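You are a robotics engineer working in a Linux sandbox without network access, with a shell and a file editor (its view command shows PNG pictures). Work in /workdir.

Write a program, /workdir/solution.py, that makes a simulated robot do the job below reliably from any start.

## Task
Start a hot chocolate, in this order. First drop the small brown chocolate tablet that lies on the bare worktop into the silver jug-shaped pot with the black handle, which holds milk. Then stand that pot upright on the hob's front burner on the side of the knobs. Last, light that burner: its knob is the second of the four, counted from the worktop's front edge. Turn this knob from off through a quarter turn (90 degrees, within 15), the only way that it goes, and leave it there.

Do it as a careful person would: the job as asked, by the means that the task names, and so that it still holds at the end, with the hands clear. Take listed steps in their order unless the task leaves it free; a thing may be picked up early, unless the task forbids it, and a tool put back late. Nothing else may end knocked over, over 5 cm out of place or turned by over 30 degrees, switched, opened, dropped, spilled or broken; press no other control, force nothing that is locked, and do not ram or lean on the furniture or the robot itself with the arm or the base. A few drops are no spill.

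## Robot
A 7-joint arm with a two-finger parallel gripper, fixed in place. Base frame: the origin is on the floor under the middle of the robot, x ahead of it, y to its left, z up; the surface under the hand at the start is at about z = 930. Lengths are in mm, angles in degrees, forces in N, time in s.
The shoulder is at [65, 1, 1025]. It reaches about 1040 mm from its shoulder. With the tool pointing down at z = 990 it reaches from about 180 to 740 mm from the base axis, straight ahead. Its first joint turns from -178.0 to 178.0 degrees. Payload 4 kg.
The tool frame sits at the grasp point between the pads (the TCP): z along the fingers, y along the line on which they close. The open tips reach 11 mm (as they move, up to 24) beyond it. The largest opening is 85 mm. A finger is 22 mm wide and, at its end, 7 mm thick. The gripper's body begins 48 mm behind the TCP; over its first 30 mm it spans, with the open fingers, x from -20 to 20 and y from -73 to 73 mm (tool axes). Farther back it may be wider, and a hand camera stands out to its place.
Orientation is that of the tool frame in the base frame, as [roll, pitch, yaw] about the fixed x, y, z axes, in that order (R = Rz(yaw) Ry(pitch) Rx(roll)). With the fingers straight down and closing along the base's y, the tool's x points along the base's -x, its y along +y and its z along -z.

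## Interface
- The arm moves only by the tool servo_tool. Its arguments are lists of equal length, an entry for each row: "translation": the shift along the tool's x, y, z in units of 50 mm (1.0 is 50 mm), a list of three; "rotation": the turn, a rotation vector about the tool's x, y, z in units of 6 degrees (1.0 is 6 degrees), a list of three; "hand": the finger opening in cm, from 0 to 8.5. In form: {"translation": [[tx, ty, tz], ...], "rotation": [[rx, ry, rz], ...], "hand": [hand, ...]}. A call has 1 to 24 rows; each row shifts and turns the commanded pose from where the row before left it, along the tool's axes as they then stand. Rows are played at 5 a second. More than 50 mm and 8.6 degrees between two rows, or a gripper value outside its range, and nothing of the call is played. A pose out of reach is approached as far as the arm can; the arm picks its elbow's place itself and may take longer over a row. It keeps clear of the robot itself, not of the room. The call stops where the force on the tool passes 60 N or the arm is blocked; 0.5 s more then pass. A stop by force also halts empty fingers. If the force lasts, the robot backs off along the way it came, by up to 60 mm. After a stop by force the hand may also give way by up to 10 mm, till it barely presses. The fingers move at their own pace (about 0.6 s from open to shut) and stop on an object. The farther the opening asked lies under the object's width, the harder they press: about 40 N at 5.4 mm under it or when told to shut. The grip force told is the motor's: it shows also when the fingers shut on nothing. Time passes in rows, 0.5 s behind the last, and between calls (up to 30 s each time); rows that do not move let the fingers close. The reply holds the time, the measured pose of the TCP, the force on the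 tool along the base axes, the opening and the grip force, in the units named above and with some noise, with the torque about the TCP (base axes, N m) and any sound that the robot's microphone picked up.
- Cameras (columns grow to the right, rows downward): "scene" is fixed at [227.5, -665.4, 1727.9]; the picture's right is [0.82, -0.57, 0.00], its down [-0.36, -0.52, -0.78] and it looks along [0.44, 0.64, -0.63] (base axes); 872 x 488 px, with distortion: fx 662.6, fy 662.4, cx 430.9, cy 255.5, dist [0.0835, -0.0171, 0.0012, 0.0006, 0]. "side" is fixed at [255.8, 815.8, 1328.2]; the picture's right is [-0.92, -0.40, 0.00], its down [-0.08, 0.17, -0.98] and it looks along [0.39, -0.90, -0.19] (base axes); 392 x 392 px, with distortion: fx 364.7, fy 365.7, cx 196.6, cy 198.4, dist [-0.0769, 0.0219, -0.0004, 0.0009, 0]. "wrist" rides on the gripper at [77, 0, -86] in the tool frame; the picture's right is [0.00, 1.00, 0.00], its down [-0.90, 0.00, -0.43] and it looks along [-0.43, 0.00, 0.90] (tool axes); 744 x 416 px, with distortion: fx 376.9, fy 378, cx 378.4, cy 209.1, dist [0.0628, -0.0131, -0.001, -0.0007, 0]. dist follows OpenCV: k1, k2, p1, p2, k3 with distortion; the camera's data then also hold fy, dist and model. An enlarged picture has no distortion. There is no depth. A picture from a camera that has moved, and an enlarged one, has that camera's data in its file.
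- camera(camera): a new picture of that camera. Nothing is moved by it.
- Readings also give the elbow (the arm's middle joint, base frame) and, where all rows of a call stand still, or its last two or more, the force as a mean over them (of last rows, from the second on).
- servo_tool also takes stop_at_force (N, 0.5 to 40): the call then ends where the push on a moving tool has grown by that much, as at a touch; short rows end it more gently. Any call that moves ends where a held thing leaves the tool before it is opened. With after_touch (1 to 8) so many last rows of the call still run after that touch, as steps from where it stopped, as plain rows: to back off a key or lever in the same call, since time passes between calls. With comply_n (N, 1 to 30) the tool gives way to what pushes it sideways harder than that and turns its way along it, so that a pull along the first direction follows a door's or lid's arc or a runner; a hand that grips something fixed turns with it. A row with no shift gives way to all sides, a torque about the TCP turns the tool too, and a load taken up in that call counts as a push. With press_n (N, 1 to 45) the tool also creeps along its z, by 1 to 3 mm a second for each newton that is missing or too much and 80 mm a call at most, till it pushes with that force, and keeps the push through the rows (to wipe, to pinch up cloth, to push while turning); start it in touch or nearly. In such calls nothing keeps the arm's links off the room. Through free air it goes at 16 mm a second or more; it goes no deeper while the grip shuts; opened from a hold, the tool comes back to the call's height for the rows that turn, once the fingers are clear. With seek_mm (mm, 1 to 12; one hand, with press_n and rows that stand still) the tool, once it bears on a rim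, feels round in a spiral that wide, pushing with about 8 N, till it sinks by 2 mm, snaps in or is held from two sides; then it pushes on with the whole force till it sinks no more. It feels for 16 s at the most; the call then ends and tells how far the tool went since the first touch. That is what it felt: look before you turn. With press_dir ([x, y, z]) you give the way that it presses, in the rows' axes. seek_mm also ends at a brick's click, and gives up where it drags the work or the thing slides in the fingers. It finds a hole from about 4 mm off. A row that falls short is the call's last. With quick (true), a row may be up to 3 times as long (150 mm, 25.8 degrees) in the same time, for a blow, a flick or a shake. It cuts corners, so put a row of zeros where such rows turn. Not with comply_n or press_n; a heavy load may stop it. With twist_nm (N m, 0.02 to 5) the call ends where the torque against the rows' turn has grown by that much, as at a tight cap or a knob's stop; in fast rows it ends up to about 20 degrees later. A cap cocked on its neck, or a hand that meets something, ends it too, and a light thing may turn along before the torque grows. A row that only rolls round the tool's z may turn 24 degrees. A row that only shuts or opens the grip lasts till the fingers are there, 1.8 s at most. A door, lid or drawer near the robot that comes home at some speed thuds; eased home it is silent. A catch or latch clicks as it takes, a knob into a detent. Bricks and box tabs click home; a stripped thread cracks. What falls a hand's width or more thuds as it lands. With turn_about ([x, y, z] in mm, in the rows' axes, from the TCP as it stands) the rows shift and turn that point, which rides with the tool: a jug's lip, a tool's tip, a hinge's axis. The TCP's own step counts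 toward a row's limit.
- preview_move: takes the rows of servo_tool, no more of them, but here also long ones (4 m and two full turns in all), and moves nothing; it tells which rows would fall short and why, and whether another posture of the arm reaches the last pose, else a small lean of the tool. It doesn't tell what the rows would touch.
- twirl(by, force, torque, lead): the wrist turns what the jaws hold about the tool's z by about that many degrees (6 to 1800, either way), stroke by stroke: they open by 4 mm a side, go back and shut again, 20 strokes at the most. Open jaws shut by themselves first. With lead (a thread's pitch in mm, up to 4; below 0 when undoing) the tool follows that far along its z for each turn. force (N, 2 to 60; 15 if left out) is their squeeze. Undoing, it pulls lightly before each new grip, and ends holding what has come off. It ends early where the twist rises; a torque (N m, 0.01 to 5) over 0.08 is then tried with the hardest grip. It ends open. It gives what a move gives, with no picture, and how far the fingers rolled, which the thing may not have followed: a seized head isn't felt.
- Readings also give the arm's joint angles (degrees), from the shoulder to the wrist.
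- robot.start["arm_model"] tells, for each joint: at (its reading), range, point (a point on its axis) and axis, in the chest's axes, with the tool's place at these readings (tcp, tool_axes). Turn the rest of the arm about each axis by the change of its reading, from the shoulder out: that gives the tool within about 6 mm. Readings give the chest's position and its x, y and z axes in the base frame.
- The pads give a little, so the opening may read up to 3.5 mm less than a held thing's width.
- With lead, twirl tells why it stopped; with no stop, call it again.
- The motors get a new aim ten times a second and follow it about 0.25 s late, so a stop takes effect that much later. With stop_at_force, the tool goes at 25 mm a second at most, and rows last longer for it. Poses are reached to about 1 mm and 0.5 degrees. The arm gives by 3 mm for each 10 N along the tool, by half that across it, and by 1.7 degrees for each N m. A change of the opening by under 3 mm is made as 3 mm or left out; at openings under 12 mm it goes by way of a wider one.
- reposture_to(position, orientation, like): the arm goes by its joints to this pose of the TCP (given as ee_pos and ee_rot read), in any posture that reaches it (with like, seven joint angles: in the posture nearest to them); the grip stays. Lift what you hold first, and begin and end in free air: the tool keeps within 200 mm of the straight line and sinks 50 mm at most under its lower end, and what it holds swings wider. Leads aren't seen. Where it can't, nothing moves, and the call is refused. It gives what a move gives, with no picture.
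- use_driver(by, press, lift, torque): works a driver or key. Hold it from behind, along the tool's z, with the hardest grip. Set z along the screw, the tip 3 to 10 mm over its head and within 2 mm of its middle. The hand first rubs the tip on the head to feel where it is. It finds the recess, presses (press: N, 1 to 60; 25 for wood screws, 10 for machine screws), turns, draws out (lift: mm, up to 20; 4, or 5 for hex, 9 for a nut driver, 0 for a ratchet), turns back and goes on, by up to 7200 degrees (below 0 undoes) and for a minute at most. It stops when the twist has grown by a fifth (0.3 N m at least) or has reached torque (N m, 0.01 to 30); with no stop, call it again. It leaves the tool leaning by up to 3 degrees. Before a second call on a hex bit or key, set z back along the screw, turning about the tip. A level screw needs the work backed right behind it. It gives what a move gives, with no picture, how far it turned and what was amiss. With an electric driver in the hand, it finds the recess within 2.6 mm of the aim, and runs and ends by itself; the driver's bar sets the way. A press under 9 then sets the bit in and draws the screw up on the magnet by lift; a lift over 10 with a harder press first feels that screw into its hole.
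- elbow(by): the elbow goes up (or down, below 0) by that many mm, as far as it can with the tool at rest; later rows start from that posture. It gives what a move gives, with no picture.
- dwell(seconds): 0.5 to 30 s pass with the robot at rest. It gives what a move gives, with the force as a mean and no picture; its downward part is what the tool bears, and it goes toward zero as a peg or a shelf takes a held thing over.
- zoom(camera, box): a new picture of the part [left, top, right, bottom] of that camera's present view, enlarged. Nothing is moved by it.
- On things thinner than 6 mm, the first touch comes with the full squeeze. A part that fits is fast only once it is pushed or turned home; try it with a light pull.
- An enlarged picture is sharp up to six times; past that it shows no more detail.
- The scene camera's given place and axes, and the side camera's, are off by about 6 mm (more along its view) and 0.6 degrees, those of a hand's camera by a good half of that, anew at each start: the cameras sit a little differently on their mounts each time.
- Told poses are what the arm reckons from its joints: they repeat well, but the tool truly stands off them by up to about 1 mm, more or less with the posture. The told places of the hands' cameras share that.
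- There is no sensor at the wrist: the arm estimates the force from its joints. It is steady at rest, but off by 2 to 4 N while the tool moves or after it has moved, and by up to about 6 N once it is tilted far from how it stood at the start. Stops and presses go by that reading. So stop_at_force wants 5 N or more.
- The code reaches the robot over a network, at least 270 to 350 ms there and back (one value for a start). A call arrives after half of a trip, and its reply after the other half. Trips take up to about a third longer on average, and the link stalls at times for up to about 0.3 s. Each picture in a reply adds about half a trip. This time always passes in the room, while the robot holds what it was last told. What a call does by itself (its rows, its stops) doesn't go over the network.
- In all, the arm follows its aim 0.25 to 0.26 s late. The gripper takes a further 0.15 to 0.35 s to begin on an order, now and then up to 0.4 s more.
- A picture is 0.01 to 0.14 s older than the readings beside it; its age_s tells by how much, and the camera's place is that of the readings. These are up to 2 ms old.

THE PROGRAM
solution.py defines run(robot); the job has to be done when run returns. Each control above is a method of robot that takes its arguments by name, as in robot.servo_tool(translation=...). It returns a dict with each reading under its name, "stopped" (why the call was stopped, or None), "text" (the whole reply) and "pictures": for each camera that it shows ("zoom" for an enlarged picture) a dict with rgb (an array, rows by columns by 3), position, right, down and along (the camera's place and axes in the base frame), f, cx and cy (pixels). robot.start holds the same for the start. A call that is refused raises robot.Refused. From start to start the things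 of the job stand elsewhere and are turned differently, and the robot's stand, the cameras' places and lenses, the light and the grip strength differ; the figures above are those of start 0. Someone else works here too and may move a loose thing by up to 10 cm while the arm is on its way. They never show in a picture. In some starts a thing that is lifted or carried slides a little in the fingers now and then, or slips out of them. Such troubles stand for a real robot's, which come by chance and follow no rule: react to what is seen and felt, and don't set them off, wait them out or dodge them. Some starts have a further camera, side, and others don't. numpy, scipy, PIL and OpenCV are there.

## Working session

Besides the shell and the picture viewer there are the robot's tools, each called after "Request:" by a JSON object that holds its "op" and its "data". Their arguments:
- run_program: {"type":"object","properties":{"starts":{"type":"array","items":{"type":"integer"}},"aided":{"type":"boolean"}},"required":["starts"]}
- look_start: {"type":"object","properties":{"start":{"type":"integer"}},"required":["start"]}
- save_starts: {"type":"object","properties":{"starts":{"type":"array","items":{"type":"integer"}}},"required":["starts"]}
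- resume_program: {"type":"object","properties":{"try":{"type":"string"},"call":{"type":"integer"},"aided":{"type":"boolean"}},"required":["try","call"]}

Start 0 reads:
t: 0.0
ee_pos: [370.1, -54.3, 1129.1]
ee_rot: [-180.0, 0.1, 180.0]
force: [0.0, 0.0, 0.0]
ft_torque: [0.0, 0.0, 0.0]
grip_width: 85.2
grasp_force: 0.1
joint angles: [96.8, -29.2, 69.4, 92.7, 27.4, 97.4, 153.8]
elbow: [93.1, -197.1, 1395.0]
chest position: [0.1, -0.2, 1024.7]
chest axes: [[1.0, 0.0, 0.0], [0.0, 1.0, 0.0], [0.0, 0.0, 1.0]]
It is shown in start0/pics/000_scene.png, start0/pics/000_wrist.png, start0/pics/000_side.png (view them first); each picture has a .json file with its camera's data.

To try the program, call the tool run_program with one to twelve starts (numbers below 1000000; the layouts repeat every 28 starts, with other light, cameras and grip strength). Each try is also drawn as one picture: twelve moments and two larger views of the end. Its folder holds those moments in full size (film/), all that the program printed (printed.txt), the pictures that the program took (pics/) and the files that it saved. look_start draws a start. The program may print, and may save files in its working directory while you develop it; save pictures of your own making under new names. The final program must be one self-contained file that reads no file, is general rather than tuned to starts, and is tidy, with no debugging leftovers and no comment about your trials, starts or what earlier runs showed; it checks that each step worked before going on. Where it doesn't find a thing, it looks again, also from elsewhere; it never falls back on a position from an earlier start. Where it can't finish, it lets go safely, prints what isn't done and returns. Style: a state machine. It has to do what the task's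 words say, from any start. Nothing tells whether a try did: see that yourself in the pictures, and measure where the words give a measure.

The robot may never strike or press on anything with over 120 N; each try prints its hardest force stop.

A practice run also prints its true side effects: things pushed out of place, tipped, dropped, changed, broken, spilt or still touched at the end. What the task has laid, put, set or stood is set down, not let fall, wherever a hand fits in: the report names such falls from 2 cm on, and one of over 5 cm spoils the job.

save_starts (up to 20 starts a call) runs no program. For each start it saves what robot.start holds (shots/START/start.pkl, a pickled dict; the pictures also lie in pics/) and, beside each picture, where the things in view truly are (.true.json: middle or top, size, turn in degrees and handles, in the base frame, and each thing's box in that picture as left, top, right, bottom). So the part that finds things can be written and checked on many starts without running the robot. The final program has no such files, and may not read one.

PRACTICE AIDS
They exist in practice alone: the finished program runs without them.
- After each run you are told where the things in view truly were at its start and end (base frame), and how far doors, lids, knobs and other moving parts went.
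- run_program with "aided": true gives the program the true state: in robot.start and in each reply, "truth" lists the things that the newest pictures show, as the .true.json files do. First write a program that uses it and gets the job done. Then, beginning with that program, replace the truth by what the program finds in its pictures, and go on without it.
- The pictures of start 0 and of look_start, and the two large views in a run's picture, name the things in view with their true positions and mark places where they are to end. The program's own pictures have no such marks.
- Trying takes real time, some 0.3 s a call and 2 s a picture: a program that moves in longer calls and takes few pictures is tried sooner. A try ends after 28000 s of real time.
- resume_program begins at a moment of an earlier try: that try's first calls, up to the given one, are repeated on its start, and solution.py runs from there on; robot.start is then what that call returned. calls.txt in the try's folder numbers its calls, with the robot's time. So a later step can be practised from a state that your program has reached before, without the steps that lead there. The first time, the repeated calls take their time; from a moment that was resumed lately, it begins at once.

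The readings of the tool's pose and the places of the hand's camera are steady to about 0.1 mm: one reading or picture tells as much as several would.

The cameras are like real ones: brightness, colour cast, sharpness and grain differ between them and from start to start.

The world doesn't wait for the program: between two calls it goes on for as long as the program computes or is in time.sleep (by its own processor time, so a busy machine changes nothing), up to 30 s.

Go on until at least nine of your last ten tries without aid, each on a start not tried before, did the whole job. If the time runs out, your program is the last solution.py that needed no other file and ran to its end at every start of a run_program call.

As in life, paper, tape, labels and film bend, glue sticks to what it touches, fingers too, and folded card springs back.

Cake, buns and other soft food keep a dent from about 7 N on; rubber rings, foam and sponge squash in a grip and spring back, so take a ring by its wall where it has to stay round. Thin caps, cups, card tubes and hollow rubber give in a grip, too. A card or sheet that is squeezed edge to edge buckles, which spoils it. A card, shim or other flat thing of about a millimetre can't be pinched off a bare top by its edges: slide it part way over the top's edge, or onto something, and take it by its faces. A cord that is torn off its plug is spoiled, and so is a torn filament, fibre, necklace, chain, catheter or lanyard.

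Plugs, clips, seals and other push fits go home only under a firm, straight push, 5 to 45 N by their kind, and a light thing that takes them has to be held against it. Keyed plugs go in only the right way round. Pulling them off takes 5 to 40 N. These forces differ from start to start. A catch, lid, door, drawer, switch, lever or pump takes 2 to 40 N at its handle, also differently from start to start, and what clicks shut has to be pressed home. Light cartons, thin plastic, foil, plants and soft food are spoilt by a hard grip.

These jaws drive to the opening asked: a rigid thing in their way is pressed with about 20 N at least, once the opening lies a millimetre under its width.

```bash
cd /workdir; ls -laR . | head -50; cat start0/pics/*.json; nproc; free -g; python3 -c "import cv2, numpy, scipy; print(cv2.__version__, numpy.__version__, scipy.__version__)"; python3 --version
```

```text
.:
total 16
drwxr-xr-x  4 agent agent 4096 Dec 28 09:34 .
drwxr-xr-x 22 root  root  4096 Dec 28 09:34 ..
drwxr-xr-x  2 agent agent 4096 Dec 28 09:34 pics
drwxr-xr-x  3 agent agent 4096 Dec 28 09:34 start0

./pics:
total 8
drwxr-xr-x 2 agent agent 4096 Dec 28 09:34 .
drwxr-xr-x 4 agent agent 4096 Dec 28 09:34 ..

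./start0:
total 12
drwxr-xr-x 3 agent agent 4096 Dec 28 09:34 .
drwxr-xr-x 4 agent agent 4096 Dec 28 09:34 ..
drwxr-xr-x 2 agent agent 4096 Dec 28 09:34 pics

./start0/pics:
total 1392
drwxr-xr-x 2 agent agent   4096 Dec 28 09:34 .
drwxr-xr-x 3 agent agent   4096 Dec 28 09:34 ..
-rw-r--r-- 1 agent agent    275 Jan  1  1970 000_scene.json
-rw-r--r-- 1 agent agent 727445 Jan  1  1970 000_scene.png
-rw-r--r-- 1 agent agent    276 Jan  1  1970 000_side.json
-rw-r--r-- 1 agent agent 243971 Jan  1  1970 000_side.png
-rw-r--r-- 1 agent agent    269 Jan  1  1970 000_wrist.json
-rw-r--r-- 1 agent agent 427088 Jan  1  1970 000_wrist.png
{"position": [227.5, -665.4, 1727.9], "right": [0.8207, -0.5714, 0.0], "down": [-0.3601, -0.5172, -0.7764], "along": [0.4436, 0.6372, -0.6302], "f": 662.6, "cx": 430.9, "cy": 255.5, "fy": 662.4, "dist": [0.0835, -0.0171, 0.0012, 0.0006, 0], "model": "radial", "age_s": 0.076}{"position": [255.8, 815.8, 1328.2], "right": [-0.9163, -0.4005, 0.0], "down": [-0.0764, 0.1747, -0.9816], "along": [0.3931, -0.8995, -0.1907], "f": 364.7, "cx": 196.6, "cy": 198.4, "fy": 365.7, "dist": [-0.0769, 0.0219, -0.0004, 0.0009, 0], "model": "radial", "age_s": 0.087}{"position": [293.4, -53.8, 1214.4], "right": [0.0, 1.0, 0.0021], "down": [0.9027, -0.0009, 0.4303], "along": [0.4303, 0.0018, -0.9027], "f": 376.9, "cx": 378.4, "cy": 209.1, "fy": 378.0, "dist": [0.0628, -0.0131, -0.001, -0.0007, 0], "model": "radial", "age_s": 0.088}2
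               total        used        free      shared  buff/cache   available
Mem:               3           0           3           0           0           3
Swap:              0           0           0
4.12.0 2.3.5 1.16.1
Python 3.13.15
```

View /workdir/start0/pics/000_scene.png

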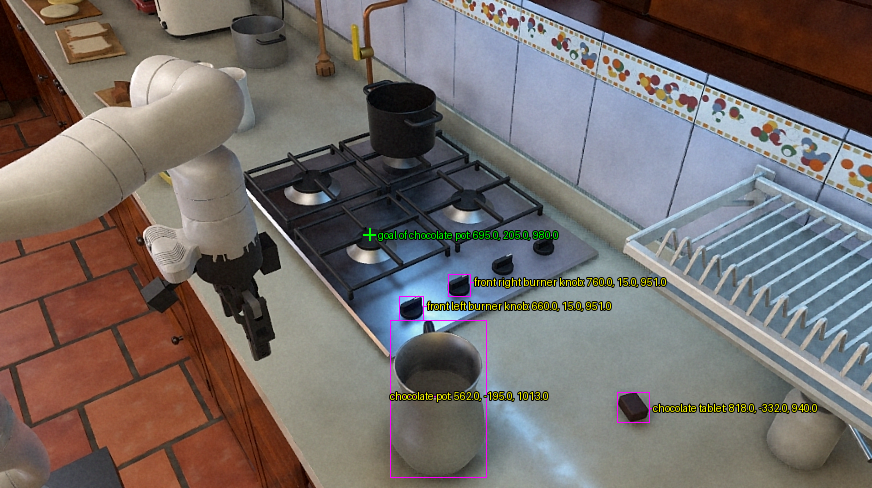

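View /workdir/start0/pics/000_wrist.png

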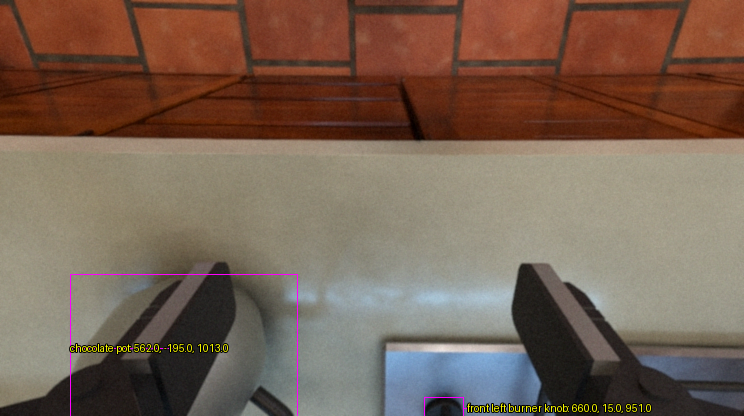

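View /workdir/start0/pics/000_side.png

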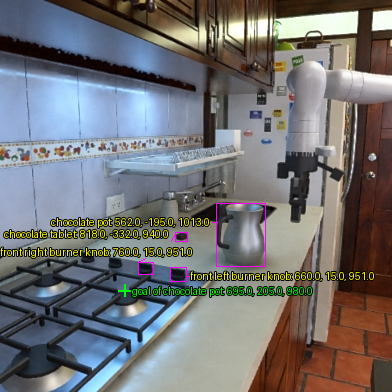

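Request:
{"op": "save_starts", "data": {"starts": [0,1,2,3,4,5,6,7,8,9,10,11,12,13,14,15,16,17,18,19]}}

```text
shots/0: start.pkl, pics/000_scene.true.json, pics/000_wrist.true.json, pics/000_side.true.json
shots/1: start.pkl, pics/000_scene.true.json, pics/000_wrist.true.json, pics/000_side.true.json
shots/2: start.pkl, pics/000_scene.true.json, pics/000_wrist.true.json, pics/000_side.true.json
shots/3: start.pkl, pics/000_scene.true.json, pics/000_wrist.true.json, pics/000_side.true.json
shots/4: start.pkl, pics/000_scene.true.json, pics/000_wrist.true.json, pics/000_side.true.json
shots/5: start.pkl, pics/000_scene.true.json, pics/000_wrist.true.json, pics/000_side.true.json
shots/6: start.pkl, pics/000_scene.true.json, pics/000_wrist.true.json, pics/000_side.true.json
shots/7: start.pkl, pics/000_scene.true.json, pics/000_wrist.true.json, pics/000_side.true.json
shots/8: start.pkl, pics/000_scene.true.json, pics/000_wrist.true.json, pics/000_side.true.json
shots/9: start.pkl, pics/000_scene.true.json, pics/000_wrist.true.json, pics/000_side.true.json
shots/10: start.pkl, pics/000_scene.true.json, pics/000_wrist.true.json, pics/000_side.true.json
shots/11: start.pkl, pics/000_scene.true.json, pics/000_wrist.true.json, pics/000_side.true.json
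shots/12: start.pkl, pics/000_scene.true.json, pics/000_wrist.true.json, pics/000_side.true.json
shots/13: start.pkl, pics/000_scene.true.json, pics/000_wrist.true.json, pics/000_side.true.json
shots/14: start.pkl, pics/000_scene.true.json, pics/000_wrist.true.json, pics/000_side.true.json
shots/15: start.pkl, pics/000_scene.true.json, pics/000_wrist.true.json, pics/000_side.true.json
shots/16: start.pkl, pics/000_scene.true.json, pics/000_wrist.true.json, pics/000_side.true.json
shots/17: start.pkl, pics/000_scene.true.json, pics/000_wrist.true.json, pics/000_side.true.json
shots/18: start.pkl, pics/000_scene.true.json, pics/000_wrist.true.json, pics/000_side.true.json
shots/19: start.pkl, pics/000_scene.true.json, pics/000_wrist.true.json, pics/000_side.true.json
```

```bash
cd /workdir; ls -R shots/0; cat shots/0/pics/000_scene.true.json; echo; cat shots/0/pics/000_wrist.true.json; echo; python3 -c "
import pickle
d=pickle.load(open('shots/0/start.pkl','rb'))
for k,v in d.items():
    if k=='pictures':
        for c,p in v.items(): print(c,{a:(b.shape if a=='rgb' else b) for a,b in p.items()})
    else: print(k,repr(v))
"
```

```text
shots/0:
pics
start.pkl

shots/0/pics:
000_scene.json
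000_scene.png
000_scene.true.json
000_side.json
000_side.png
000_side.true.json
000_wrist.json
000_wrist.png
000_wrist.true.json
{"time_s": 0.0, "things": [{"name": "chocolate tablet", "centre": [818.0, -332.0, 940.0], "size": [36.0, 28.0, 20.0], "yaw": 74.0, "tilt": 0, "foot_top_z": [930.0, 950.0], "box": [617, 392, 649, 422]}, {"name": "chocolate pot", "centre": [562.0, -195.0, 1013.0], "size": [179.0, 126.0, 166.0], "yaw": -117.0, "tilt": 0, "foot_top_z": [930.0, 1096.0], "handles": [[598.0, -125.0, 1040.0]], "box": [390, 320, 486, 477]}, {"name": "front right burner", "top": [695.0, 205.0, 980.0], "size": [200.0, 200.0], "yaw": -180.0}, {"name": "front right burner knob", "centre": [760.0, 15.0, 951.0], "handles": [[760.0, 15.0, 959.0]], "moves": "turns", "axis": [0.0, 0.0, 1.0], "pivot": [760.0, 15.0, 942.0], "now": 0.0, "shut_open": [0.0, 160.0], "box": [448, 274, 470, 296]}, {"name": "front left burner knob", "centre": [660.0, 15.0, 951.0], "handles": [[660.0, 15.0, 959.0]], "moves": "turns", "axis": [0.0, 0.0, 1.0], "pivot": [660.0, 15.0, 942.0], "now": 0.0, "shut_open": [0.0, 160.0], "box": [399, 296, 423, 320]}]}
{"time_s": 0.0, "things": [{"name": "chocolate tablet", "centre": [818.0, -332.0, 940.0], "size": [36.0, 28.0, 20.0], "yaw": 74.0, "tilt": 0, "foot_top_z": [930.0, 950.0]}, {"name": "chocolate pot", "centre": [562.0, -195.0, 1013.0], "size": [179.0, 126.0, 166.0], "yaw": -117.0, "tilt": 0, "foot_top_z": [930.0, 1096.0], "handles": [[598.0, -125.0, 1040.0]], "box": [70, 274, 297, 423]}, {"name": "front right burner", "top": [695.0, 205.0, 980.0], "size": [200.0, 200.0], "yaw": -180.0}, {"name": "front right burner knob", "centre": [760.0, 15.0, 951.0], "handles": [[760.0, 15.0, 959.0]], "moves": "turns", "axis": [0.0, 0.0, 1.0], "pivot": [760.0, 15.0, 942.0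], "now": 0.0, "shut_open": [0.0, 160.0]}, {"name": "front left burner knob", "centre": [660.0, 15.0, 951.0], "handles": [[660.0, 15.0, 959.0]], "moves": "turns", "axis": [0.0, 0.0, 1.0], "pivot": [660.0, 15.0, 942.0], "now": 0.0, "shut_open": [0.0, 160.0], "box": [424, 397, 463, 418]}]}
stopped None
text 't: 0.0\nee_pos: [370.1, -54.3, 1129.1]\nee_rot: [-180.0, 0.1, 180.0]\nforce: [0.0, 0.0, 0.0]\nft_torque: [0.0, 0.0, 0.0]\ngrip_width: 85.2\ngrasp_force: 0.1\njoint angles: [96.8, -29.2, 69.4, 92.7, 27.4, 97.4, 153.8]\nelbow: [93.1, -197.1, 1395.0]\nchest position: [0.1, -0.2, 1024.7]\nchest axes: [[1.0, 0.0, 0.0], [0.0, 1.0, 0.0], [0.0, 0.0, 1.0]]'
t 0.0
ee_pos [370.1, -54.3, 1129.1]
ee_rot [-180.0, 0.1, 180.0]
force [0.0, 0.0, 0.0]
ft_torque [0.0, 0.0, 0.0]
grip_width 85.2
grasp_force 0.1
joint angles [96.8, -29.2, 69.4, 92.7, 27.4, 97.4, 153.8]
elbow [93.1, -197.1, 1395.0]
chest position [0.1, -0.2, 1024.7]
chest axes [[1.0, 0.0, 0.0], [0.0, 1.0, 0.0], [0.0, 0.0, 1.0]]
scene {'position': array([ 227.5, -665.4, 1727.9]), 'right': array([ 0.8207, -0.5714,  0.    ]), 'down': array([-0.3601, -0.5172, -0.7764]), 'along': array([ 0.4436,  0.6372, -0.6302]), 'f': 662.6, 'cx': 430.9, 'cy': 255.5, 'fy': 662.4, 'dist': array([ 0.0835, -0.0171,  0.0012,  0.0006,  0.    ]), 'model': 'radial', 'age_s': 0.076, 'rgb': (488, 872, 3)}
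wrist {'position': array([ 293.4,  -53.8, 1214.4]), 'right': array([0.    , 1.    , 0.0021]), 'down': array([ 9.027e-01, -9.000e-04,  4.303e-01]), 'along': array([ 0.4303,  0.0018, -0.9027]), 'f': 376.9, 'cx': 378.4, 'cy': 209.1, 'fy': 378.0, 'dist': array([ 0.0628, -0.0131, -0.001 , -0.0007,  0.    ]), 'model': 'radial', 'age_s': 0.088, 'rgb': (416, 744, 3)}
side {'position': array([ 255.8,  815.8, 1328.2]), 'right': array([-0.9163, -0.4005,  0.    ]), 'down': array([-0.0764,  0.1747, -0.9816]), 'along': array([ 0.3931, -0.8995, -0.1907]), 'f': 364.7, 'cx': 196.6, 'cy': 198.4, 'fy': 365.7, 'dist': array([-0.0769,  0.0219, -0.0004,  0.0009,  0.    ]), 'model': 'radial', 'age_s': 0.087, 'rgb': (392, 392, 3)}
arm_model {'at': [96.8, -29.17, 69.45, 92.73, 27.41, 97.38, 153.76], 'range': [[-175.0, 175.0], [-126.0, 126.0], [-175.0, 175.0], [2.0, 145.0], [-175.0, 175.0], [-117.0, 117.0], [-175.0, 175.0]], 'point': [[60.0, 0.0, -128.4], [65.3, 0.6, 0.0], [83.8, -100.4, 183.7], [93.1, -197.4, 370.3], [275.7, -101.2, 400.2], [369.9, -54.7, 413.9], [369.9, -54.4, 246.4]], 'axis': [[0.0, 0.0, 1.0], [-0.993, -0.1183, 0.0], [-0.0577, 0.484, -0.8732], [-0.4454, 0.7703, 0.4564], [-0.8897, -0.4378, -0.1294], [-0.4415, 0.8973, -0.0001], [-0.0009, -0.0004, 1.0]], 'slides': [False, False, False, False, False, False, False], 'tcp': [370.1, -54.4, 104.4], 'tool_axes': [[-1.0, 0.0008, -0.0009], [0.0008, 1.0, 0.0004], [0.0009, 0.0004, -1.0]]}
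```

Request:
{"op": "save_starts", "data": {"starts": [20,21,22,23,24,25,26,27,28,29,30,31,32,33,34,35,36,37,38,39]}}

```text
shots/20: start.pkl, pics/000_scene.true.json, pics/000_wrist.true.json, pics/000_side.true.json
shots/21: start.pkl, pics/000_scene.true.json, pics/000_wrist.true.json, pics/000_side.true.json
shots/22: start.pkl, pics/000_scene.true.json, pics/000_wrist.true.json, pics/000_side.true.json
shots/23: start.pkl, pics/000_scene.true.json, pics/000_wrist.true.json, pics/000_side.true.json
shots/24: start.pkl, pics/000_scene.true.json, pics/000_wrist.true.json, pics/000_side.true.json
shots/25: start.pkl, pics/000_scene.true.json, pics/000_wrist.true.json, pics/000_side.true.json
shots/26: start.pkl, pics/000_scene.true.json, pics/000_wrist.true.json, pics/000_side.true.json
shots/27: start.pkl, pics/000_scene.true.json, pics/000_wrist.true.json, pics/000_side.true.json
shots/28: start.pkl, pics/000_scene.true.json, pics/000_wrist.true.json, pics/000_side.true.json
shots/29: start.pkl, pics/000_scene.true.json, pics/000_wrist.true.json, pics/000_side.true.json
shots/30: start.pkl, pics/000_scene.true.json, pics/000_wrist.true.json, pics/000_side.true.json
shots/31: start.pkl, pics/000_scene.true.json, pics/000_wrist.true.json, pics/000_side.true.json
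shots/32: start.pkl, pics/000_scene.true.json, pics/000_wrist.true.json, pics/000_side.true.json
shots/33: start.pkl, pics/000_scene.true.json, pics/000_wrist.true.json, pics/000_side.true.json
shots/34: start.pkl, pics/000_scene.true.json, pics/000_wrist.true.json, pics/000_side.true.json
shots/35: start.pkl, pics/000_scene.true.json, pics/000_wrist.true.json, pics/000_side.true.json
shots/36: start.pkl, pics/000_scene.true.json, pics/000_wrist.true.json, pics/000_side.true.json
shots/37: start.pkl, pics/000_scene.true.json, pics/000_wrist.true.json, pics/000_side.true.json
shots/38: start.pkl, pics/000_scene.true.json, pics/000_wrist.true.json, pics/000_side.true.json
shots/39: start.pkl, pics/000_scene.true.json, pics/000_wrist.true.json, pics/000_side.true.json
```

```bash
cd /workdir; cat > summ.py <<'E'
import pickle,json,glob,os
for s in sorted(int(os.path.basename(p)) for p in glob.glob('shots/*')):
    d=pickle.load(open(f'shots/{s}/start.pkl','rb'))
    t=json.load(open(f'shots/{s}/pics/000_scene.true.json'))['things']
    T={x['name']:x for x in t}
    o=f"{s} ee{d['ee_pos']} {d['ee_rot']} cams={list(d['pictures'])} ch={d['chest position']}\n   "
    for n,x in T.items():
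        o+=f" {n[-12:]}:{x.get('centre',x.get('top'))} {x.get('size','')} y{x.get('yaw','')} {x.get('handles','') if 'pot' in n else ''} {'' if 'box' in x else 'NOBOX'};"
    print(o)
E
python3 summ.py
```

```text
0 ee[370.1, -54.3, 1129.1] [-180.0, 0.1, 180.0] cams=['scene', 'wrist', 'side'] ch=[0.1, -0.2, 1024.7]
    olate tablet:[818.0, -332.0, 940.0] [36.0, 28.0, 20.0] y74.0  ; hocolate pot:[562.0, -195.0, 1013.0] [179.0, 126.0, 166.0] y-117.0 [[598.0, -125.0, 1040.0]] ; right burner:[695.0, 205.0, 980.0] [200.0, 200.0] y-180.0  NOBOX;  burner knob:[760.0, 15.0, 951.0]  y  ;  burner knob:[660.0, 15.0, 951.0]  y  ;
1 ee[370.9, -41.0, 1129.0] [-179.9, -0.1, -179.9] cams=['scene', 'wrist', 'side'] ch=[0.1, 0.0, 1024.8]
    olate tablet:[762.0, -356.0, 940.0] [36.0, 28.0, 20.0] y91.0  ; hocolate pot:[454.0, -136.0, 1013.0] [179.0, 126.0, 166.0] y-53.0 [[406.0, -73.0, 1040.0]] ; right burner:[595.0, 255.0, 980.0] [200.0, 200.0] y-180.0  NOBOX;  burner knob:[660.0, 65.0, 951.0]  y  ;  burner knob:[560.0, 65.0, 951.0]  y  ;  burner knob:[760.0, 65.0, 951.0]  y  ;
2 ee[372.6, -26.6, 1128.7] [179.9, -0.1, -179.9] cams=['scene', 'wrist', 'side'] ch=[-0.1, 0.1, 1024.7]
    olate tablet:[518.0, -403.0, 940.0] [36.0, 28.0, 20.0] y-76.0  ; hocolate pot:[493.0, -75.0, 1013.0] [179.0, 126.0, 166.0] y85.0 [[487.0, -155.0, 1040.0]] ; right burner:[645.0, 255.0, 980.0] [200.0, 200.0] y-180.0  NOBOX;  burner knob:[710.0, 65.0, 951.0]  y  ;  burner knob:[610.0, 65.0, 951.0]  y  ;
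3 ee[487.4, -105.1, 1129.8] [-180.0, 0.0, 180.0] cams=['scene', 'wrist', 'side'] ch=[0.0, -0.0, 1024.7]
    olate tablet:[438.0, -505.0, 940.0] [36.0, 28.0, 20.0] y131.0  ; hocolate pot:[443.0, -172.0, 1013.0] [179.0, 126.0, 166.0] y43.0 [[385.0, -227.0, 1040.0]] ; right burner:[595.0, 205.0, 980.0] [200.0, 200.0] y-180.0  NOBOX;  burner knob:[660.0, 15.0, 951.0]  y  ;  burner knob:[560.0, 15.0, 951.0]  y  ;  burner knob:[760.0, 15.0, 951.0]  y  ; y top drawer:[503.0, -192.0, 764.0]  y  NOBOX;  burner knob:[860.0, 15.0, 951.0]  y  NOBOX;
4 ee[492.2, -82.5, 1129.1] [180.0, 0.0, 180.0] cams=['scene', 'wrist', 'side'] ch=[-0.1, -0.0, 1024.8]
    olate tablet:[592.0, -384.0, 940.0] [36.0, 28.0, 20.0] y102.0  ; hocolate pot:[521.0, -189.0, 1013.0] [179.0, 126.0, 166.0] y155.0 [[593.0, -222.0, 1040.0]] ; right burner:[645.0, 205.0, 980.0] [200.0, 200.0] y-180.0  NOBOX;  burner knob:[710.0, 15.0, 951.0]  y  ;  burner knob:[610.0, 15.0, 951.0]  y  ;  burner knob:[810.0, 15.0, 951.0]  y  ; y top drawer:[553.0, -192.0, 764.0]  y  NOBOX;
5 ee[370.2, -51.2, 1129.4] [-180.0, 0.0, 180.0] cams=['scene', 'wrist', 'side'] ch=[0.1, 0.1, 1024.9]
    olate tablet:[577.0, -236.0, 940.0] [36.0, 28.0, 20.0] y-22.0  ; hocolate pot:[405.0, -185.0, 1013.0] [179.0, 126.0, 166.0] y-9.0 [[326.0, -173.0, 1040.0]] ; right burner:[595.0, 205.0, 980.0] [200.0, 200.0] y-180.0  NOBOX;  burner knob:[660.0, 15.0, 951.0]  y  ;  burner knob:[560.0, 15.0, 951.0]  y  ;  burner knob:[760.0, 15.0, 951.0]  y  ;
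6 ee[373.1, -27.5, 1129.5] [180.0, 0.1, 179.9] cams=['scene', 'wrist', 'side'] ch=[0.1, -0.1, 1024.9]
    olate tablet:[-1.0, -655.0, 940.0] [36.0, 28.0, 20.0] y128.0  ; hocolate pot:[203.0, -521.0, 1013.0] [179.0, 126.0, 166.0] y-163.0 [[279.0, -497.0, 1040.0]] ; right burner:[566.0, -346.0, 980.0] [200.0, 200.0] y135.0  NOBOX;  burner knob:[477.0, -527.0, 951.0]  y  ;
7 ee[372.3, -27.2, 1128.9] [180.0, -0.1, 180.0] cams=['scene', 'wrist', 'side'] ch=[0.3, 0.0, 1024.7]
    olate tablet:[448.0, -207.0, 940.0] [36.0, 28.0, 20.0] y-58.0  ; hocolate pot:[493.0, -102.0, 1013.0] [179.0, 126.0, 166.0] y180.0 [[573.0, -102.0, 1040.0]] ; right burner:[645.0, 205.0, 980.0] [200.0, 200.0] y-180.0  NOBOX;  burner knob:[710.0, 15.0, 951.0]  y  ;  burner knob:[610.0, 15.0, 951.0]  y  ; y top drawer:[553.0, -192.0, 764.0]  y  NOBOX;
8 ee[372.5, -26.2, 1128.7] [180.0, -0.1, 179.9] cams=['scene', 'wrist', 'side'] ch=[0.1, -0.1, 1024.7]
    olate tablet:[715.0, -105.0, 940.0] [36.0, 28.0, 20.0] y-159.0  ; hocolate pot:[521.0, -168.0, 1013.0] [179.0, 126.0, 166.0] y8.0 [[442.0, -180.0, 1040.0]] ; right burner:[695.0, 205.0, 980.0] [200.0, 200.0] y-180.0  NOBOX;  burner knob:[760.0, 15.0, 951.0]  y  ;  burner knob:[660.0, 15.0, 951.0]  y  ;
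9 ee[373.1, -18.7, 1129.4] [180.0, 0.0, 180.0] cams=['scene', 'wrist', 'side'] ch=[-0.1, 0.1, 1024.9]
    olate tablet:[852.0, -314.0, 940.0] [36.0, 28.0, 20.0] y46.0  ; hocolate pot:[539.0, -69.0, 1013.0] [179.0, 126.0, 166.0] y-163.0 [[615.0, -45.0, 1040.0]] ; right burner:[695.0, 255.0, 980.0] [200.0, 200.0] y-180.0  NOBOX;  burner knob:[760.0, 65.0, 951.0]  y  ;  burner knob:[660.0, 65.0, 951.0]  y  ; y top drawer:[603.0, -142.0, 764.0]  y  NOBOX;
10 ee[499.3, -10.9, 1129.3] [180.0, 0.0, 180.0] cams=['scene', 'wrist', 'side'] ch=[-0.0, -0.2, 1024.8]
    olate tablet:[596.0, -91.0, 940.0] [36.0, 28.0, 20.0] y138.0  ; hocolate pot:[424.0, -126.0, 1013.0] [179.0, 126.0, 166.0] y-18.0 [[348.0, -101.0, 1040.0]] ; right burner:[595.0, 255.0, 980.0] [200.0, 200.0] y-180.0  NOBOX;  burner knob:[660.0, 65.0, 951.0]  y  ;  burner knob:[560.0, 65.0, 951.0]  y  ;  burner knob:[760.0, 65.0, 951.0]  y  ;  burner knob:[860.0, 65.0, 951.0]  y  ;
11 ee[371.6, -44.6, 1129.3] [179.9, 0.0, 179.9] cams=['scene', 'wrist', 'side'] ch=[0.0, 0.1, 1024.9]
    olate tablet:[830.0, -321.0, 940.0] [36.0, 28.0, 20.0] y-147.0  ; hocolate pot:[455.0, -132.0, 1013.0] [179.0, 126.0, 166.0] y-45.0 [[399.0, -76.0, 1040.0]] ; right burner:[645.0, 205.0, 980.0] [200.0, 200.0] y-180.0  NOBOX;  burner knob:[710.0, 15.0, 951.0]  y  ;  burner knob:[610.0, 15.0, 951.0]  y  ;
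12 ee[491.3, -86.5, 1128.8] [-180.0, -0.1, 180.0] cams=['scene', 'wrist', 'side'] ch=[-0.0, 0.2, 1024.7]
    olate tablet:[553.0, -307.0, 940.0] [36.0, 28.0, 20.0] y-55.0  ; hocolate pot:[499.0, -170.0, 1013.0] [179.0, 126.0, 166.0] y-154.0 [[570.0, -135.0, 1040.0]] ; right burner:[645.0, 155.0, 980.0] [200.0, 200.0] y-180.0  NOBOX;  burner knob:[710.0, -35.0, 951.0]  y  ;  burner knob:[610.0, -35.0, 951.0]  y  ;  burner knob:[810.0, -35.0, 951.0]  y  ; y top drawer:[553.0, -242.0, 764.0]  y  ;
13 ee[372.3, -30.2, 1129.2] [180.0, 0.0, -179.9] cams=['scene', 'wrist', 'side'] ch=[-0.0, 0.3, 1024.8]
    olate tablet:[711.0, -189.0, 940.0] [36.0, 28.0, 20.0] y-80.0  ; hocolate pot:[464.0, -147.0, 1013.0] [179.0, 126.0, 166.0] y106.0 [[486.0, -224.0, 1040.0]] ; right burner:[595.0, 205.0, 980.0] [200.0, 200.0] y-180.0  NOBOX;  burner knob:[660.0, 15.0, 951.0]  y  ;  burner knob:[560.0, 15.0, 951.0]  y  ; y top drawer:[503.0, -192.0, 764.0]  y  NOBOX;  burner knob:[760.0, 15.0, 951.0]  y  ;
14 ee[488.6, -101.5, 1128.8] [-180.0, 0.0, 179.9] cams=['scene', 'wrist', 'side'] ch=[0.0, 0.0, 1024.8]
    olate tablet:[421.0, -336.0, 940.0] [36.0, 28.0, 20.0] y-56.0  ; hocolate pot:[420.0, -186.0, 1013.0] [179.0, 126.0, 166.0] y121.0 [[462.0, -254.0, 1040.0]] ; right burner:[595.0, 155.0, 980.0] [200.0, 200.0] y-180.0  NOBOX;  burner knob:[660.0, -35.0, 951.0]  y  ;  burner knob:[560.0, -35.0, 951.0]  y  ;  burner knob:[760.0, -35.0, 951.0]  y  ; y top drawer:[503.0, -242.0, 764.0]  y  NOBOX;  burner knob:[860.0, -35.0, 951.0]  y  ;
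15 ee[371.2, 32.3, 1129.5] [-180.0, 0.0, 180.0] cams=['scene', 'wrist', 'side'] ch=[-0.1, -0.0, 1024.6]
    olate tablet:[790.0, 313.0, 940.0] [36.0, 28.0, 20.0] y177.0  ; hocolate pot:[488.0, 182.0, 1013.0] [179.0, 126.0, 166.0] y116.0 [[523.0, 111.0, 1040.0]] ; right burner:[311.0, 601.0, 980.0] [200.0, 200.0] y-135.0  NOBOX;  burner knob:[491.0, 513.0, 951.0]  y  ;  burner knob:[421.0, 442.0, 951.0]  y  ;
16 ee[370.1, -50.4, 1129.3] [-180.0, 0.0, 180.0] cams=['scene', 'wrist', 'side'] ch=[-0.2, 0.1, 1024.8]
    olate tablet:[393.0, -372.0, 940.0] [36.0, 28.0, 20.0] y38.0  ; hocolate pot:[500.0, -166.0, 1013.0] [179.0, 126.0, 166.0] y-165.0 [[577.0, -146.0, 1040.0]] ; right burner:[645.0, 255.0, 980.0] [200.0, 200.0] y-180.0  NOBOX;  burner knob:[710.0, 65.0, 951.0]  y  ;  burner knob:[610.0, 65.0, 951.0]  y  ;
17 ee[372.0, -35.5, 1129.4] [180.0, 0.0, -179.9] cams=['scene', 'wrist', 'side'] ch=[0.0, 0.1, 1024.7]
    olate tablet:[844.0, -312.0, 940.0] [36.0, 28.0, 20.0] y-39.0  ; hocolate pot:[519.0, -149.0, 1013.0] [179.0, 126.0, 166.0] y-61.0 [[480.0, -79.0, 1040.0]] ; right burner:[695.0, 255.0, 980.0] [200.0, 200.0] y-180.0  NOBOX;  burner knob:[760.0, 65.0, 951.0]  y  ;  burner knob:[660.0, 65.0, 951.0]  y  ; y top drawer:[603.0, -142.0, 764.0]  y  ;
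18 ee[370.4, -50.2, 1129.4] [-180.0, 0.0, -180.0] cams=['scene', 'wrist', 'side'] ch=[0.0, -0.1, 1024.7]
    olate tablet:[719.0, -237.0, 940.0] [36.0, 28.0, 20.0] y84.0  ; hocolate pot:[543.0, -173.0, 1013.0] [179.0, 126.0, 166.0] y180.0 [[623.0, -173.0, 1040.0]] ; right burner:[695.0, 155.0, 980.0] [200.0, 200.0] y-180.0  NOBOX;  burner knob:[760.0, -35.0, 951.0]  y  ;  burner knob:[660.0, -35.0, 951.0]  y  ;
19 ee[487.8, -100.4, 1129.4] [179.9, 0.0, -180.0] cams=['scene', 'wrist', 'side'] ch=[-0.1, -0.0, 1024.9]
    olate tablet:[661.0, -537.0, 940.0] [36.0, 28.0, 20.0] y93.0  ; hocolate pot:[503.0, -163.0, 1013.0] [179.0, 126.0, 166.0] y-127.0 [[551.0, -100.0, 1040.0]] ; right burner:[645.0, 205.0, 980.0] [200.0, 200.0] y-180.0  NOBOX;  burner knob:[710.0, 15.0, 951.0]  y  ;  burner knob:[610.0, 15.0, 951.0]  y  ; y top drawer:[553.0, -192.0, 764.0]  y  ;  burner knob:[810.0, 15.0, 951.0]  y  ;
20 ee[490.9, -88.3, 1129.1] [180.0, -0.1, 180.0] cams=['scene', 'wrist', 'side'] ch=[-0.1, 0.0, 1024.9]
    olate tablet:[720.0, -392.0, 940.0] [36.0, 28.0, 20.0] y-5.0  ; hocolate pot:[455.0, -208.0, 1013.0] [179.0, 126.0, 166.0] y74.0 [[433.0, -285.0, 1040.0]] ; right burner:[595.0, 205.0, 980.0] [200.0, 200.0] y-180.0  NOBOX;  burner knob:[660.0, 15.0, 951.0]  y  ;  burner knob:[560.0, 15.0, 951.0]  y  ;  burner knob:[760.0, 15.0, 951.0]  y  ; y top drawer:[503.0, -192.0, 764.0]  y  NOBOX;  burner knob:[860.0, 15.0, 951.0]  y  ;
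21 ee[487.1, -106.3, 1129.3] [-180.0, 0.1, 179.9] cams=['scene', 'wrist', 'side'] ch=[0.1, -0.1, 1024.7]
    olate tablet:[498.0, -542.0, 940.0] [36.0, 28.0, 20.0] y-32.0  ; hocolate pot:[556.0, -186.0, 1013.0] [179.0, 126.0, 166.0] y-144.0 [[620.0, -139.0, 1040.0]] ; right burner:[695.0, 205.0, 980.0] [200.0, 200.0] y-180.0  NOBOX;  burner knob:[760.0, 15.0, 951.0]  y  ;  burner knob:[660.0, 15.0, 951.0]  y  ; y top drawer:[603.0, -192.0, 764.0]  y  NOBOX;  burner knob:[860.0, 15.0, 951.0]  y  ;
22 ee[369.7, -53.5, 1128.7] [180.0, -0.1, 180.0] cams=['scene', 'wrist', 'side'] ch=[-0.2, -0.0, 1024.8]
    olate tablet:[525.0, -472.0, 940.0] [36.0, 28.0, 20.0] y82.0  ; hocolate pot:[558.0, -163.0, 1013.0] [179.0, 126.0, 166.0] y175.0 [[638.0, -170.0, 1040.0]] ; right burner:[695.0, 255.0, 980.0] [200.0, 200.0] y-180.0  NOBOX;  burner knob:[760.0, 65.0, 951.0]  y  ;  burner knob:[660.0, 65.0, 951.0]  y  ; y top drawer:[603.0, -142.0, 764.0]  y  ;
23 ee[492.2, -81.5, 1129.2] [180.0, 0.0, 180.0] cams=['scene', 'wrist', 'side'] ch=[0.0, -0.3, 1024.7]
    olate tablet:[477.0, -493.0, 940.0] [36.0, 28.0, 20.0] y15.0  ; hocolate pot:[547.0, -143.0, 1013.0] [179.0, 126.0, 166.0] y46.0 [[491.0, -200.0, 1040.0]] ; right burner:[695.0, 205.0, 980.0] [200.0, 200.0] y-180.0  NOBOX;  burner knob:[760.0, 15.0, 951.0]  y  ;  burner knob:[660.0, 15.0, 951.0]  y  ; y top drawer:[603.0, -192.0, 764.0]  y  NOBOX;  burner knob:[860.0, 15.0, 951.0]  y  ;
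24 ee[372.2, -35.5, 1129.1] [180.0, 0.0, -179.9] cams=['scene', 'wrist', 'side'] ch=[0.0, 0.1, 1024.9]
    olate tablet:[803.0, -342.0, 940.0] [36.0, 28.0, 20.0] y-93.0  ; hocolate pot:[490.0, -128.0, 1013.0] [179.0, 126.0, 166.0] y-133.0 [[544.0, -70.0, 1040.0]] ; right burner:[645.0, 255.0, 980.0] [200.0, 200.0] y-180.0  NOBOX;  burner knob:[710.0, 65.0, 951.0]  y  ;  burner knob:[610.0, 65.0, 951.0]  y  ;
25 ee[370.3, -49.8, 1129.0] [180.0, -0.1, -179.9] cams=['scene', 'wrist', 'side'] ch=[-0.1, -0.0, 1024.6]
    olate tablet:[616.0, -245.0, 940.0] [36.0, 28.0, 20.0] y-109.0  ; hocolate pot:[473.0, -209.0, 1013.0] [179.0, 126.0, 166.0] y119.0 [[512.0, -279.0, 1040.0]] ; right burner:[645.0, 205.0, 980.0] [200.0, 200.0] y-180.0  NOBOX;  burner knob:[710.0, 15.0, 951.0]  y  ;  burner knob:[610.0, 15.0, 951.0]  y  ;
26 ee[371.7, -41.3, 1129.3] [-180.0, 0.0, -179.9] cams=['scene', 'wrist', 'side'] ch=[0.1, 0.1, 1024.9]
    olate tablet:[468.0, -388.0, 940.0] [36.0, 28.0, 20.0] y-95.0  ; hocolate pot:[512.0, -133.0, 1013.0] [179.0, 126.0, 166.0] y171.0 [[591.0, -145.0, 1040.0]] ; right burner:[645.0, 255.0, 980.0] [200.0, 200.0] y-180.0  NOBOX;  burner knob:[710.0, 65.0, 951.0]  y  ;  burner knob:[610.0, 65.0, 951.0]  y  ;
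27 ee[372.6, -28.5, 1129.3] [-180.0, 0.0, -180.0] cams=['scene', 'wrist', 'side'] ch=[0.0, -0.1, 1024.8]
    olate tablet:[728.0, -319.0, 940.0] [36.0, 28.0, 20.0] y-138.0  ; hocolate pot:[455.0, -115.0, 1013.0] [179.0, 126.0, 166.0] y152.0 [[525.0, -152.0, 1040.0]] ; right burner:[595.0, 255.0, 980.0] [200.0, 200.0] y-180.0  NOBOX;  burner knob:[660.0, 65.0, 951.0]  y  ;  burner knob:[560.0, 65.0, 951.0]  y  ;  burner knob:[760.0, 65.0, 951.0]  y  ;
28 ee[369.9, -54.3, 1129.2] [-180.0, 0.0, 180.0] cams=['scene', 'wrist', 'side'] ch=[-0.0, 0.0, 1024.7]
    olate tablet:[818.0, -332.0, 940.0] [36.0, 28.0, 20.0] y74.0  ; hocolate pot:[562.0, -195.0, 1013.0] [179.0, 126.0, 166.0] y-117.0 [[598.0, -125.0, 1040.0]] ; right burner:[695.0, 205.0, 980.0] [200.0, 200.0] y-180.0  NOBOX;  burner knob:[760.0, 15.0, 951.0]  y  ;  burner knob:[660.0, 15.0, 951.0]  y  ;
29 ee[371.4, -40.9, 1128.8] [-179.9, 0.0, -179.9] cams=['scene', 'wrist', 'side'] ch=[0.0, -0.2, 1024.9]
    olate tablet:[762.0, -356.0, 940.0] [36.0, 28.0, 20.0] y91.0  ; hocolate pot:[454.0, -136.0, 1013.0] [179.0, 126.0, 166.0] y-53.0 [[406.0, -73.0, 1040.0]] ; right burner:[595.0, 255.0, 980.0] [200.0, 200.0] y-180.0  NOBOX;  burner knob:[660.0, 65.0, 951.0]  y  ;  burner knob:[560.0, 65.0, 951.0]  y  ; y top drawer:[503.0, -142.0, 764.0]  y  NOBOX;  burner knob:[760.0, 65.0, 951.0]  y  ;
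30 ee[372.8, -26.9, 1129.3] [-180.0, 0.1, 180.0] cams=['scene', 'wrist', 'side'] ch=[0.0, -0.1, 1024.7]
    olate tablet:[518.0, -403.0, 940.0] [36.0, 28.0, 20.0] y-76.0  ; hocolate pot:[493.0, -75.0, 1013.0] [179.0, 126.0, 166.0] y85.0 [[487.0, -155.0, 1040.0]] ; right burner:[645.0, 255.0, 980.0] [200.0, 200.0] y-180.0  NOBOX;  burner knob:[710.0, 65.0, 951.0]  y  ;  burner knob:[610.0, 65.0, 951.0]  y  ; y top drawer:[553.0, -142.0, 764.0]  y  ;
31 ee[487.6, -104.9, 1129.5] [-180.0, 0.0, 180.0] cams=['scene', 'wrist', 'side'] ch=[-0.0, 0.1, 1024.8]
    olate tablet:[438.0, -505.0, 940.0] [36.0, 28.0, 20.0] y131.0  ; hocolate pot:[443.0, -172.0, 1013.0] [179.0, 126.0, 166.0] y43.0 [[385.0, -227.0, 1040.0]] ; right burner:[595.0, 205.0, 980.0] [200.0, 200.0] y-180.0  NOBOX;  burner knob:[660.0, 15.0, 951.0]  y  ;  burner knob:[560.0, 15.0, 951.0]  y  ;  burner knob:[760.0, 15.0, 951.0]  y  ; y top drawer:[503.0, -192.0, 764.0]  y  NOBOX;  burner knob:[860.0, 15.0, 951.0]  y  ;
32 ee[491.9, -82.6, 1129.4] [180.0, 0.0, 180.0] cams=['scene', 'wrist', 'side'] ch=[0.1, 0.1, 1024.7]
    olate tablet:[592.0, -384.0, 940.0] [36.0, 28.0, 20.0] y102.0  ; hocolate pot:[521.0, -189.0, 1013.0] [179.0, 126.0, 166.0] y155.0 [[593.0, -222.0, 1040.0]] ; right burner:[645.0, 205.0, 980.0] [200.0, 200.0] y-180.0  NOBOX;  burner knob:[710.0, 15.0, 951.0]  y  ;  burner knob:[610.0, 15.0, 951.0]  y  ;  burner knob:[810.0, 15.0, 951.0]  y  ; y top drawer:[553.0, -192.0, 764.0]  y  NOBOX;
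33 ee[370.4, -50.5, 1129.2] [-180.0, 0.0, -180.0] cams=['scene', 'wrist', 'side'] ch=[-0.1, -0.1, 1024.9]
    olate tablet:[577.0, -236.0, 940.0] [36.0, 28.0, 20.0] y-22.0  ; hocolate pot:[405.0, -185.0, 1013.0] [179.0, 126.0, 166.0] y-9.0 [[326.0, -173.0, 1040.0]] ; right burner:[595.0, 205.0, 980.0] [200.0, 200.0] y-180.0  NOBOX;  burner knob:[660.0, 15.0, 951.0]  y  ;  burner knob:[560.0, 15.0, 951.0]  y  ;  burner knob:[760.0, 15.0, 951.0]  y  ;
34 ee[372.9, -27.5, 1129.4] [-179.8, 0.1, 179.9] cams=['scene', 'wrist', 'side'] ch=[0.0, 0.1, 1024.8]
    olate tablet:[-1.0, -655.0, 940.0] [36.0, 28.0, 20.0] y128.0  ; hocolate pot:[203.0, -521.0, 1013.0] [179.0, 126.0, 166.0] y-163.0 [[279.0, -497.0, 1040.0]] ; right burner:[566.0, -346.0, 980.0] [200.0, 200.0] y135.0  NOBOX;  burner knob:[477.0, -527.0, 951.0]  y  ;
35 ee[373.4, -27.6, 1129.3] [-179.9, -0.2, 179.7] cams=['scene', 'wrist', 'side'] ch=[0.0, 0.1, 1024.8]
    olate tablet:[448.0, -207.0, 940.0] [36.0, 28.0, 20.0] y-58.0  ; hocolate pot:[493.0, -102.0, 1013.0] [179.0, 126.0, 166.0] y180.0 [[573.0, -102.0, 1040.0]] ; right burner:[645.0, 205.0, 980.0] [200.0, 200.0] y-180.0  NOBOX;  burner knob:[710.0, 15.0, 951.0]  y  ;  burner knob:[610.0, 15.0, 951.0]  y  ; y top drawer:[553.0, -192.0, 764.0]  y  ;
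36 ee[373.2, -26.1, 1129.1] [-179.8, 0.0, -179.8] cams=['scene', 'wrist', 'side'] ch=[0.1, -0.0, 1024.6]
    olate tablet:[715.0, -105.0, 940.0] [36.0, 28.0, 20.0] y-159.0  ; hocolate pot:[521.0, -168.0, 1013.0] [179.0, 126.0, 166.0] y8.0 [[442.0, -180.0, 1040.0]] ; right burner:[695.0, 205.0, 980.0] [200.0, 200.0] y-180.0  NOBOX;  burner knob:[760.0, 15.0, 951.0]  y  ;  burner knob:[660.0, 15.0, 951.0]  y  ;
37 ee[373.1, -18.2, 1129.4] [-180.0, 0.0, -179.9] cams=['scene', 'wrist', 'side'] ch=[-0.1, 0.0, 1024.8]
    olate tablet:[852.0, -314.0, 940.0] [36.0, 28.0, 20.0] y46.0  ; hocolate pot:[539.0, -69.0, 1013.0] [179.0, 126.0, 166.0] y-163.0 [[615.0, -45.0, 1040.0]] ; right burner:[695.0, 255.0, 980.0] [200.0, 200.0] y-180.0  NOBOX;  burner knob:[760.0, 65.0, 951.0]  y  ;  burner knob:[660.0, 65.0, 951.0]  y  ; y top drawer:[603.0, -142.0, 764.0]  y  NOBOX;
38 ee[373.8, -8.6, 1130.0] [180.0, 0.2, -179.6] cams=['scene', 'wrist', 'side'] ch=[0.1, 0.1, 1024.9]
    olate tablet:[596.0, -91.0, 940.0] [36.0, 28.0, 20.0] y138.0  ; hocolate pot:[424.0, -126.0, 1013.0] [179.0, 126.0, 166.0] y-18.0 [[348.0, -101.0, 1040.0]] ; right burner:[595.0, 255.0, 980.0] [200.0, 200.0] y-180.0  NOBOX;  burner knob:[660.0, 65.0, 951.0]  y  ;  burner knob:[560.0, 65.0, 951.0]  y  ; y top drawer:[503.0, -142.0, 764.0]  y  ;  burner knob:[760.0, 65.0, 951.0]  y  ;
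39 ee[371.2, -44.1, 1129.3] [-180.0, 0.0, 180.0] cams=['scene', 'wrist', 'side'] ch=[-0.1, 0.2, 1024.9]
    olate tablet:[830.0, -321.0, 940.0] [36.0, 28.0, 20.0] y-147.0  ; hocolate pot:[455.0, -132.0, 1013.0] [179.0, 126.0, 166.0] y-45.0 [[399.0, -76.0, 1040.0]] ; right burner:[645.0, 205.0, 980.0] [200.0, 200.0] y-180.0  NOBOX;  burner knob:[710.0, 15.0, 951.0]  y  ;  burner knob:[610.0, 15.0, 951.0]  y  ; y top drawer:[553.0, -192.0, 764.0]  y  NOBOX;
```

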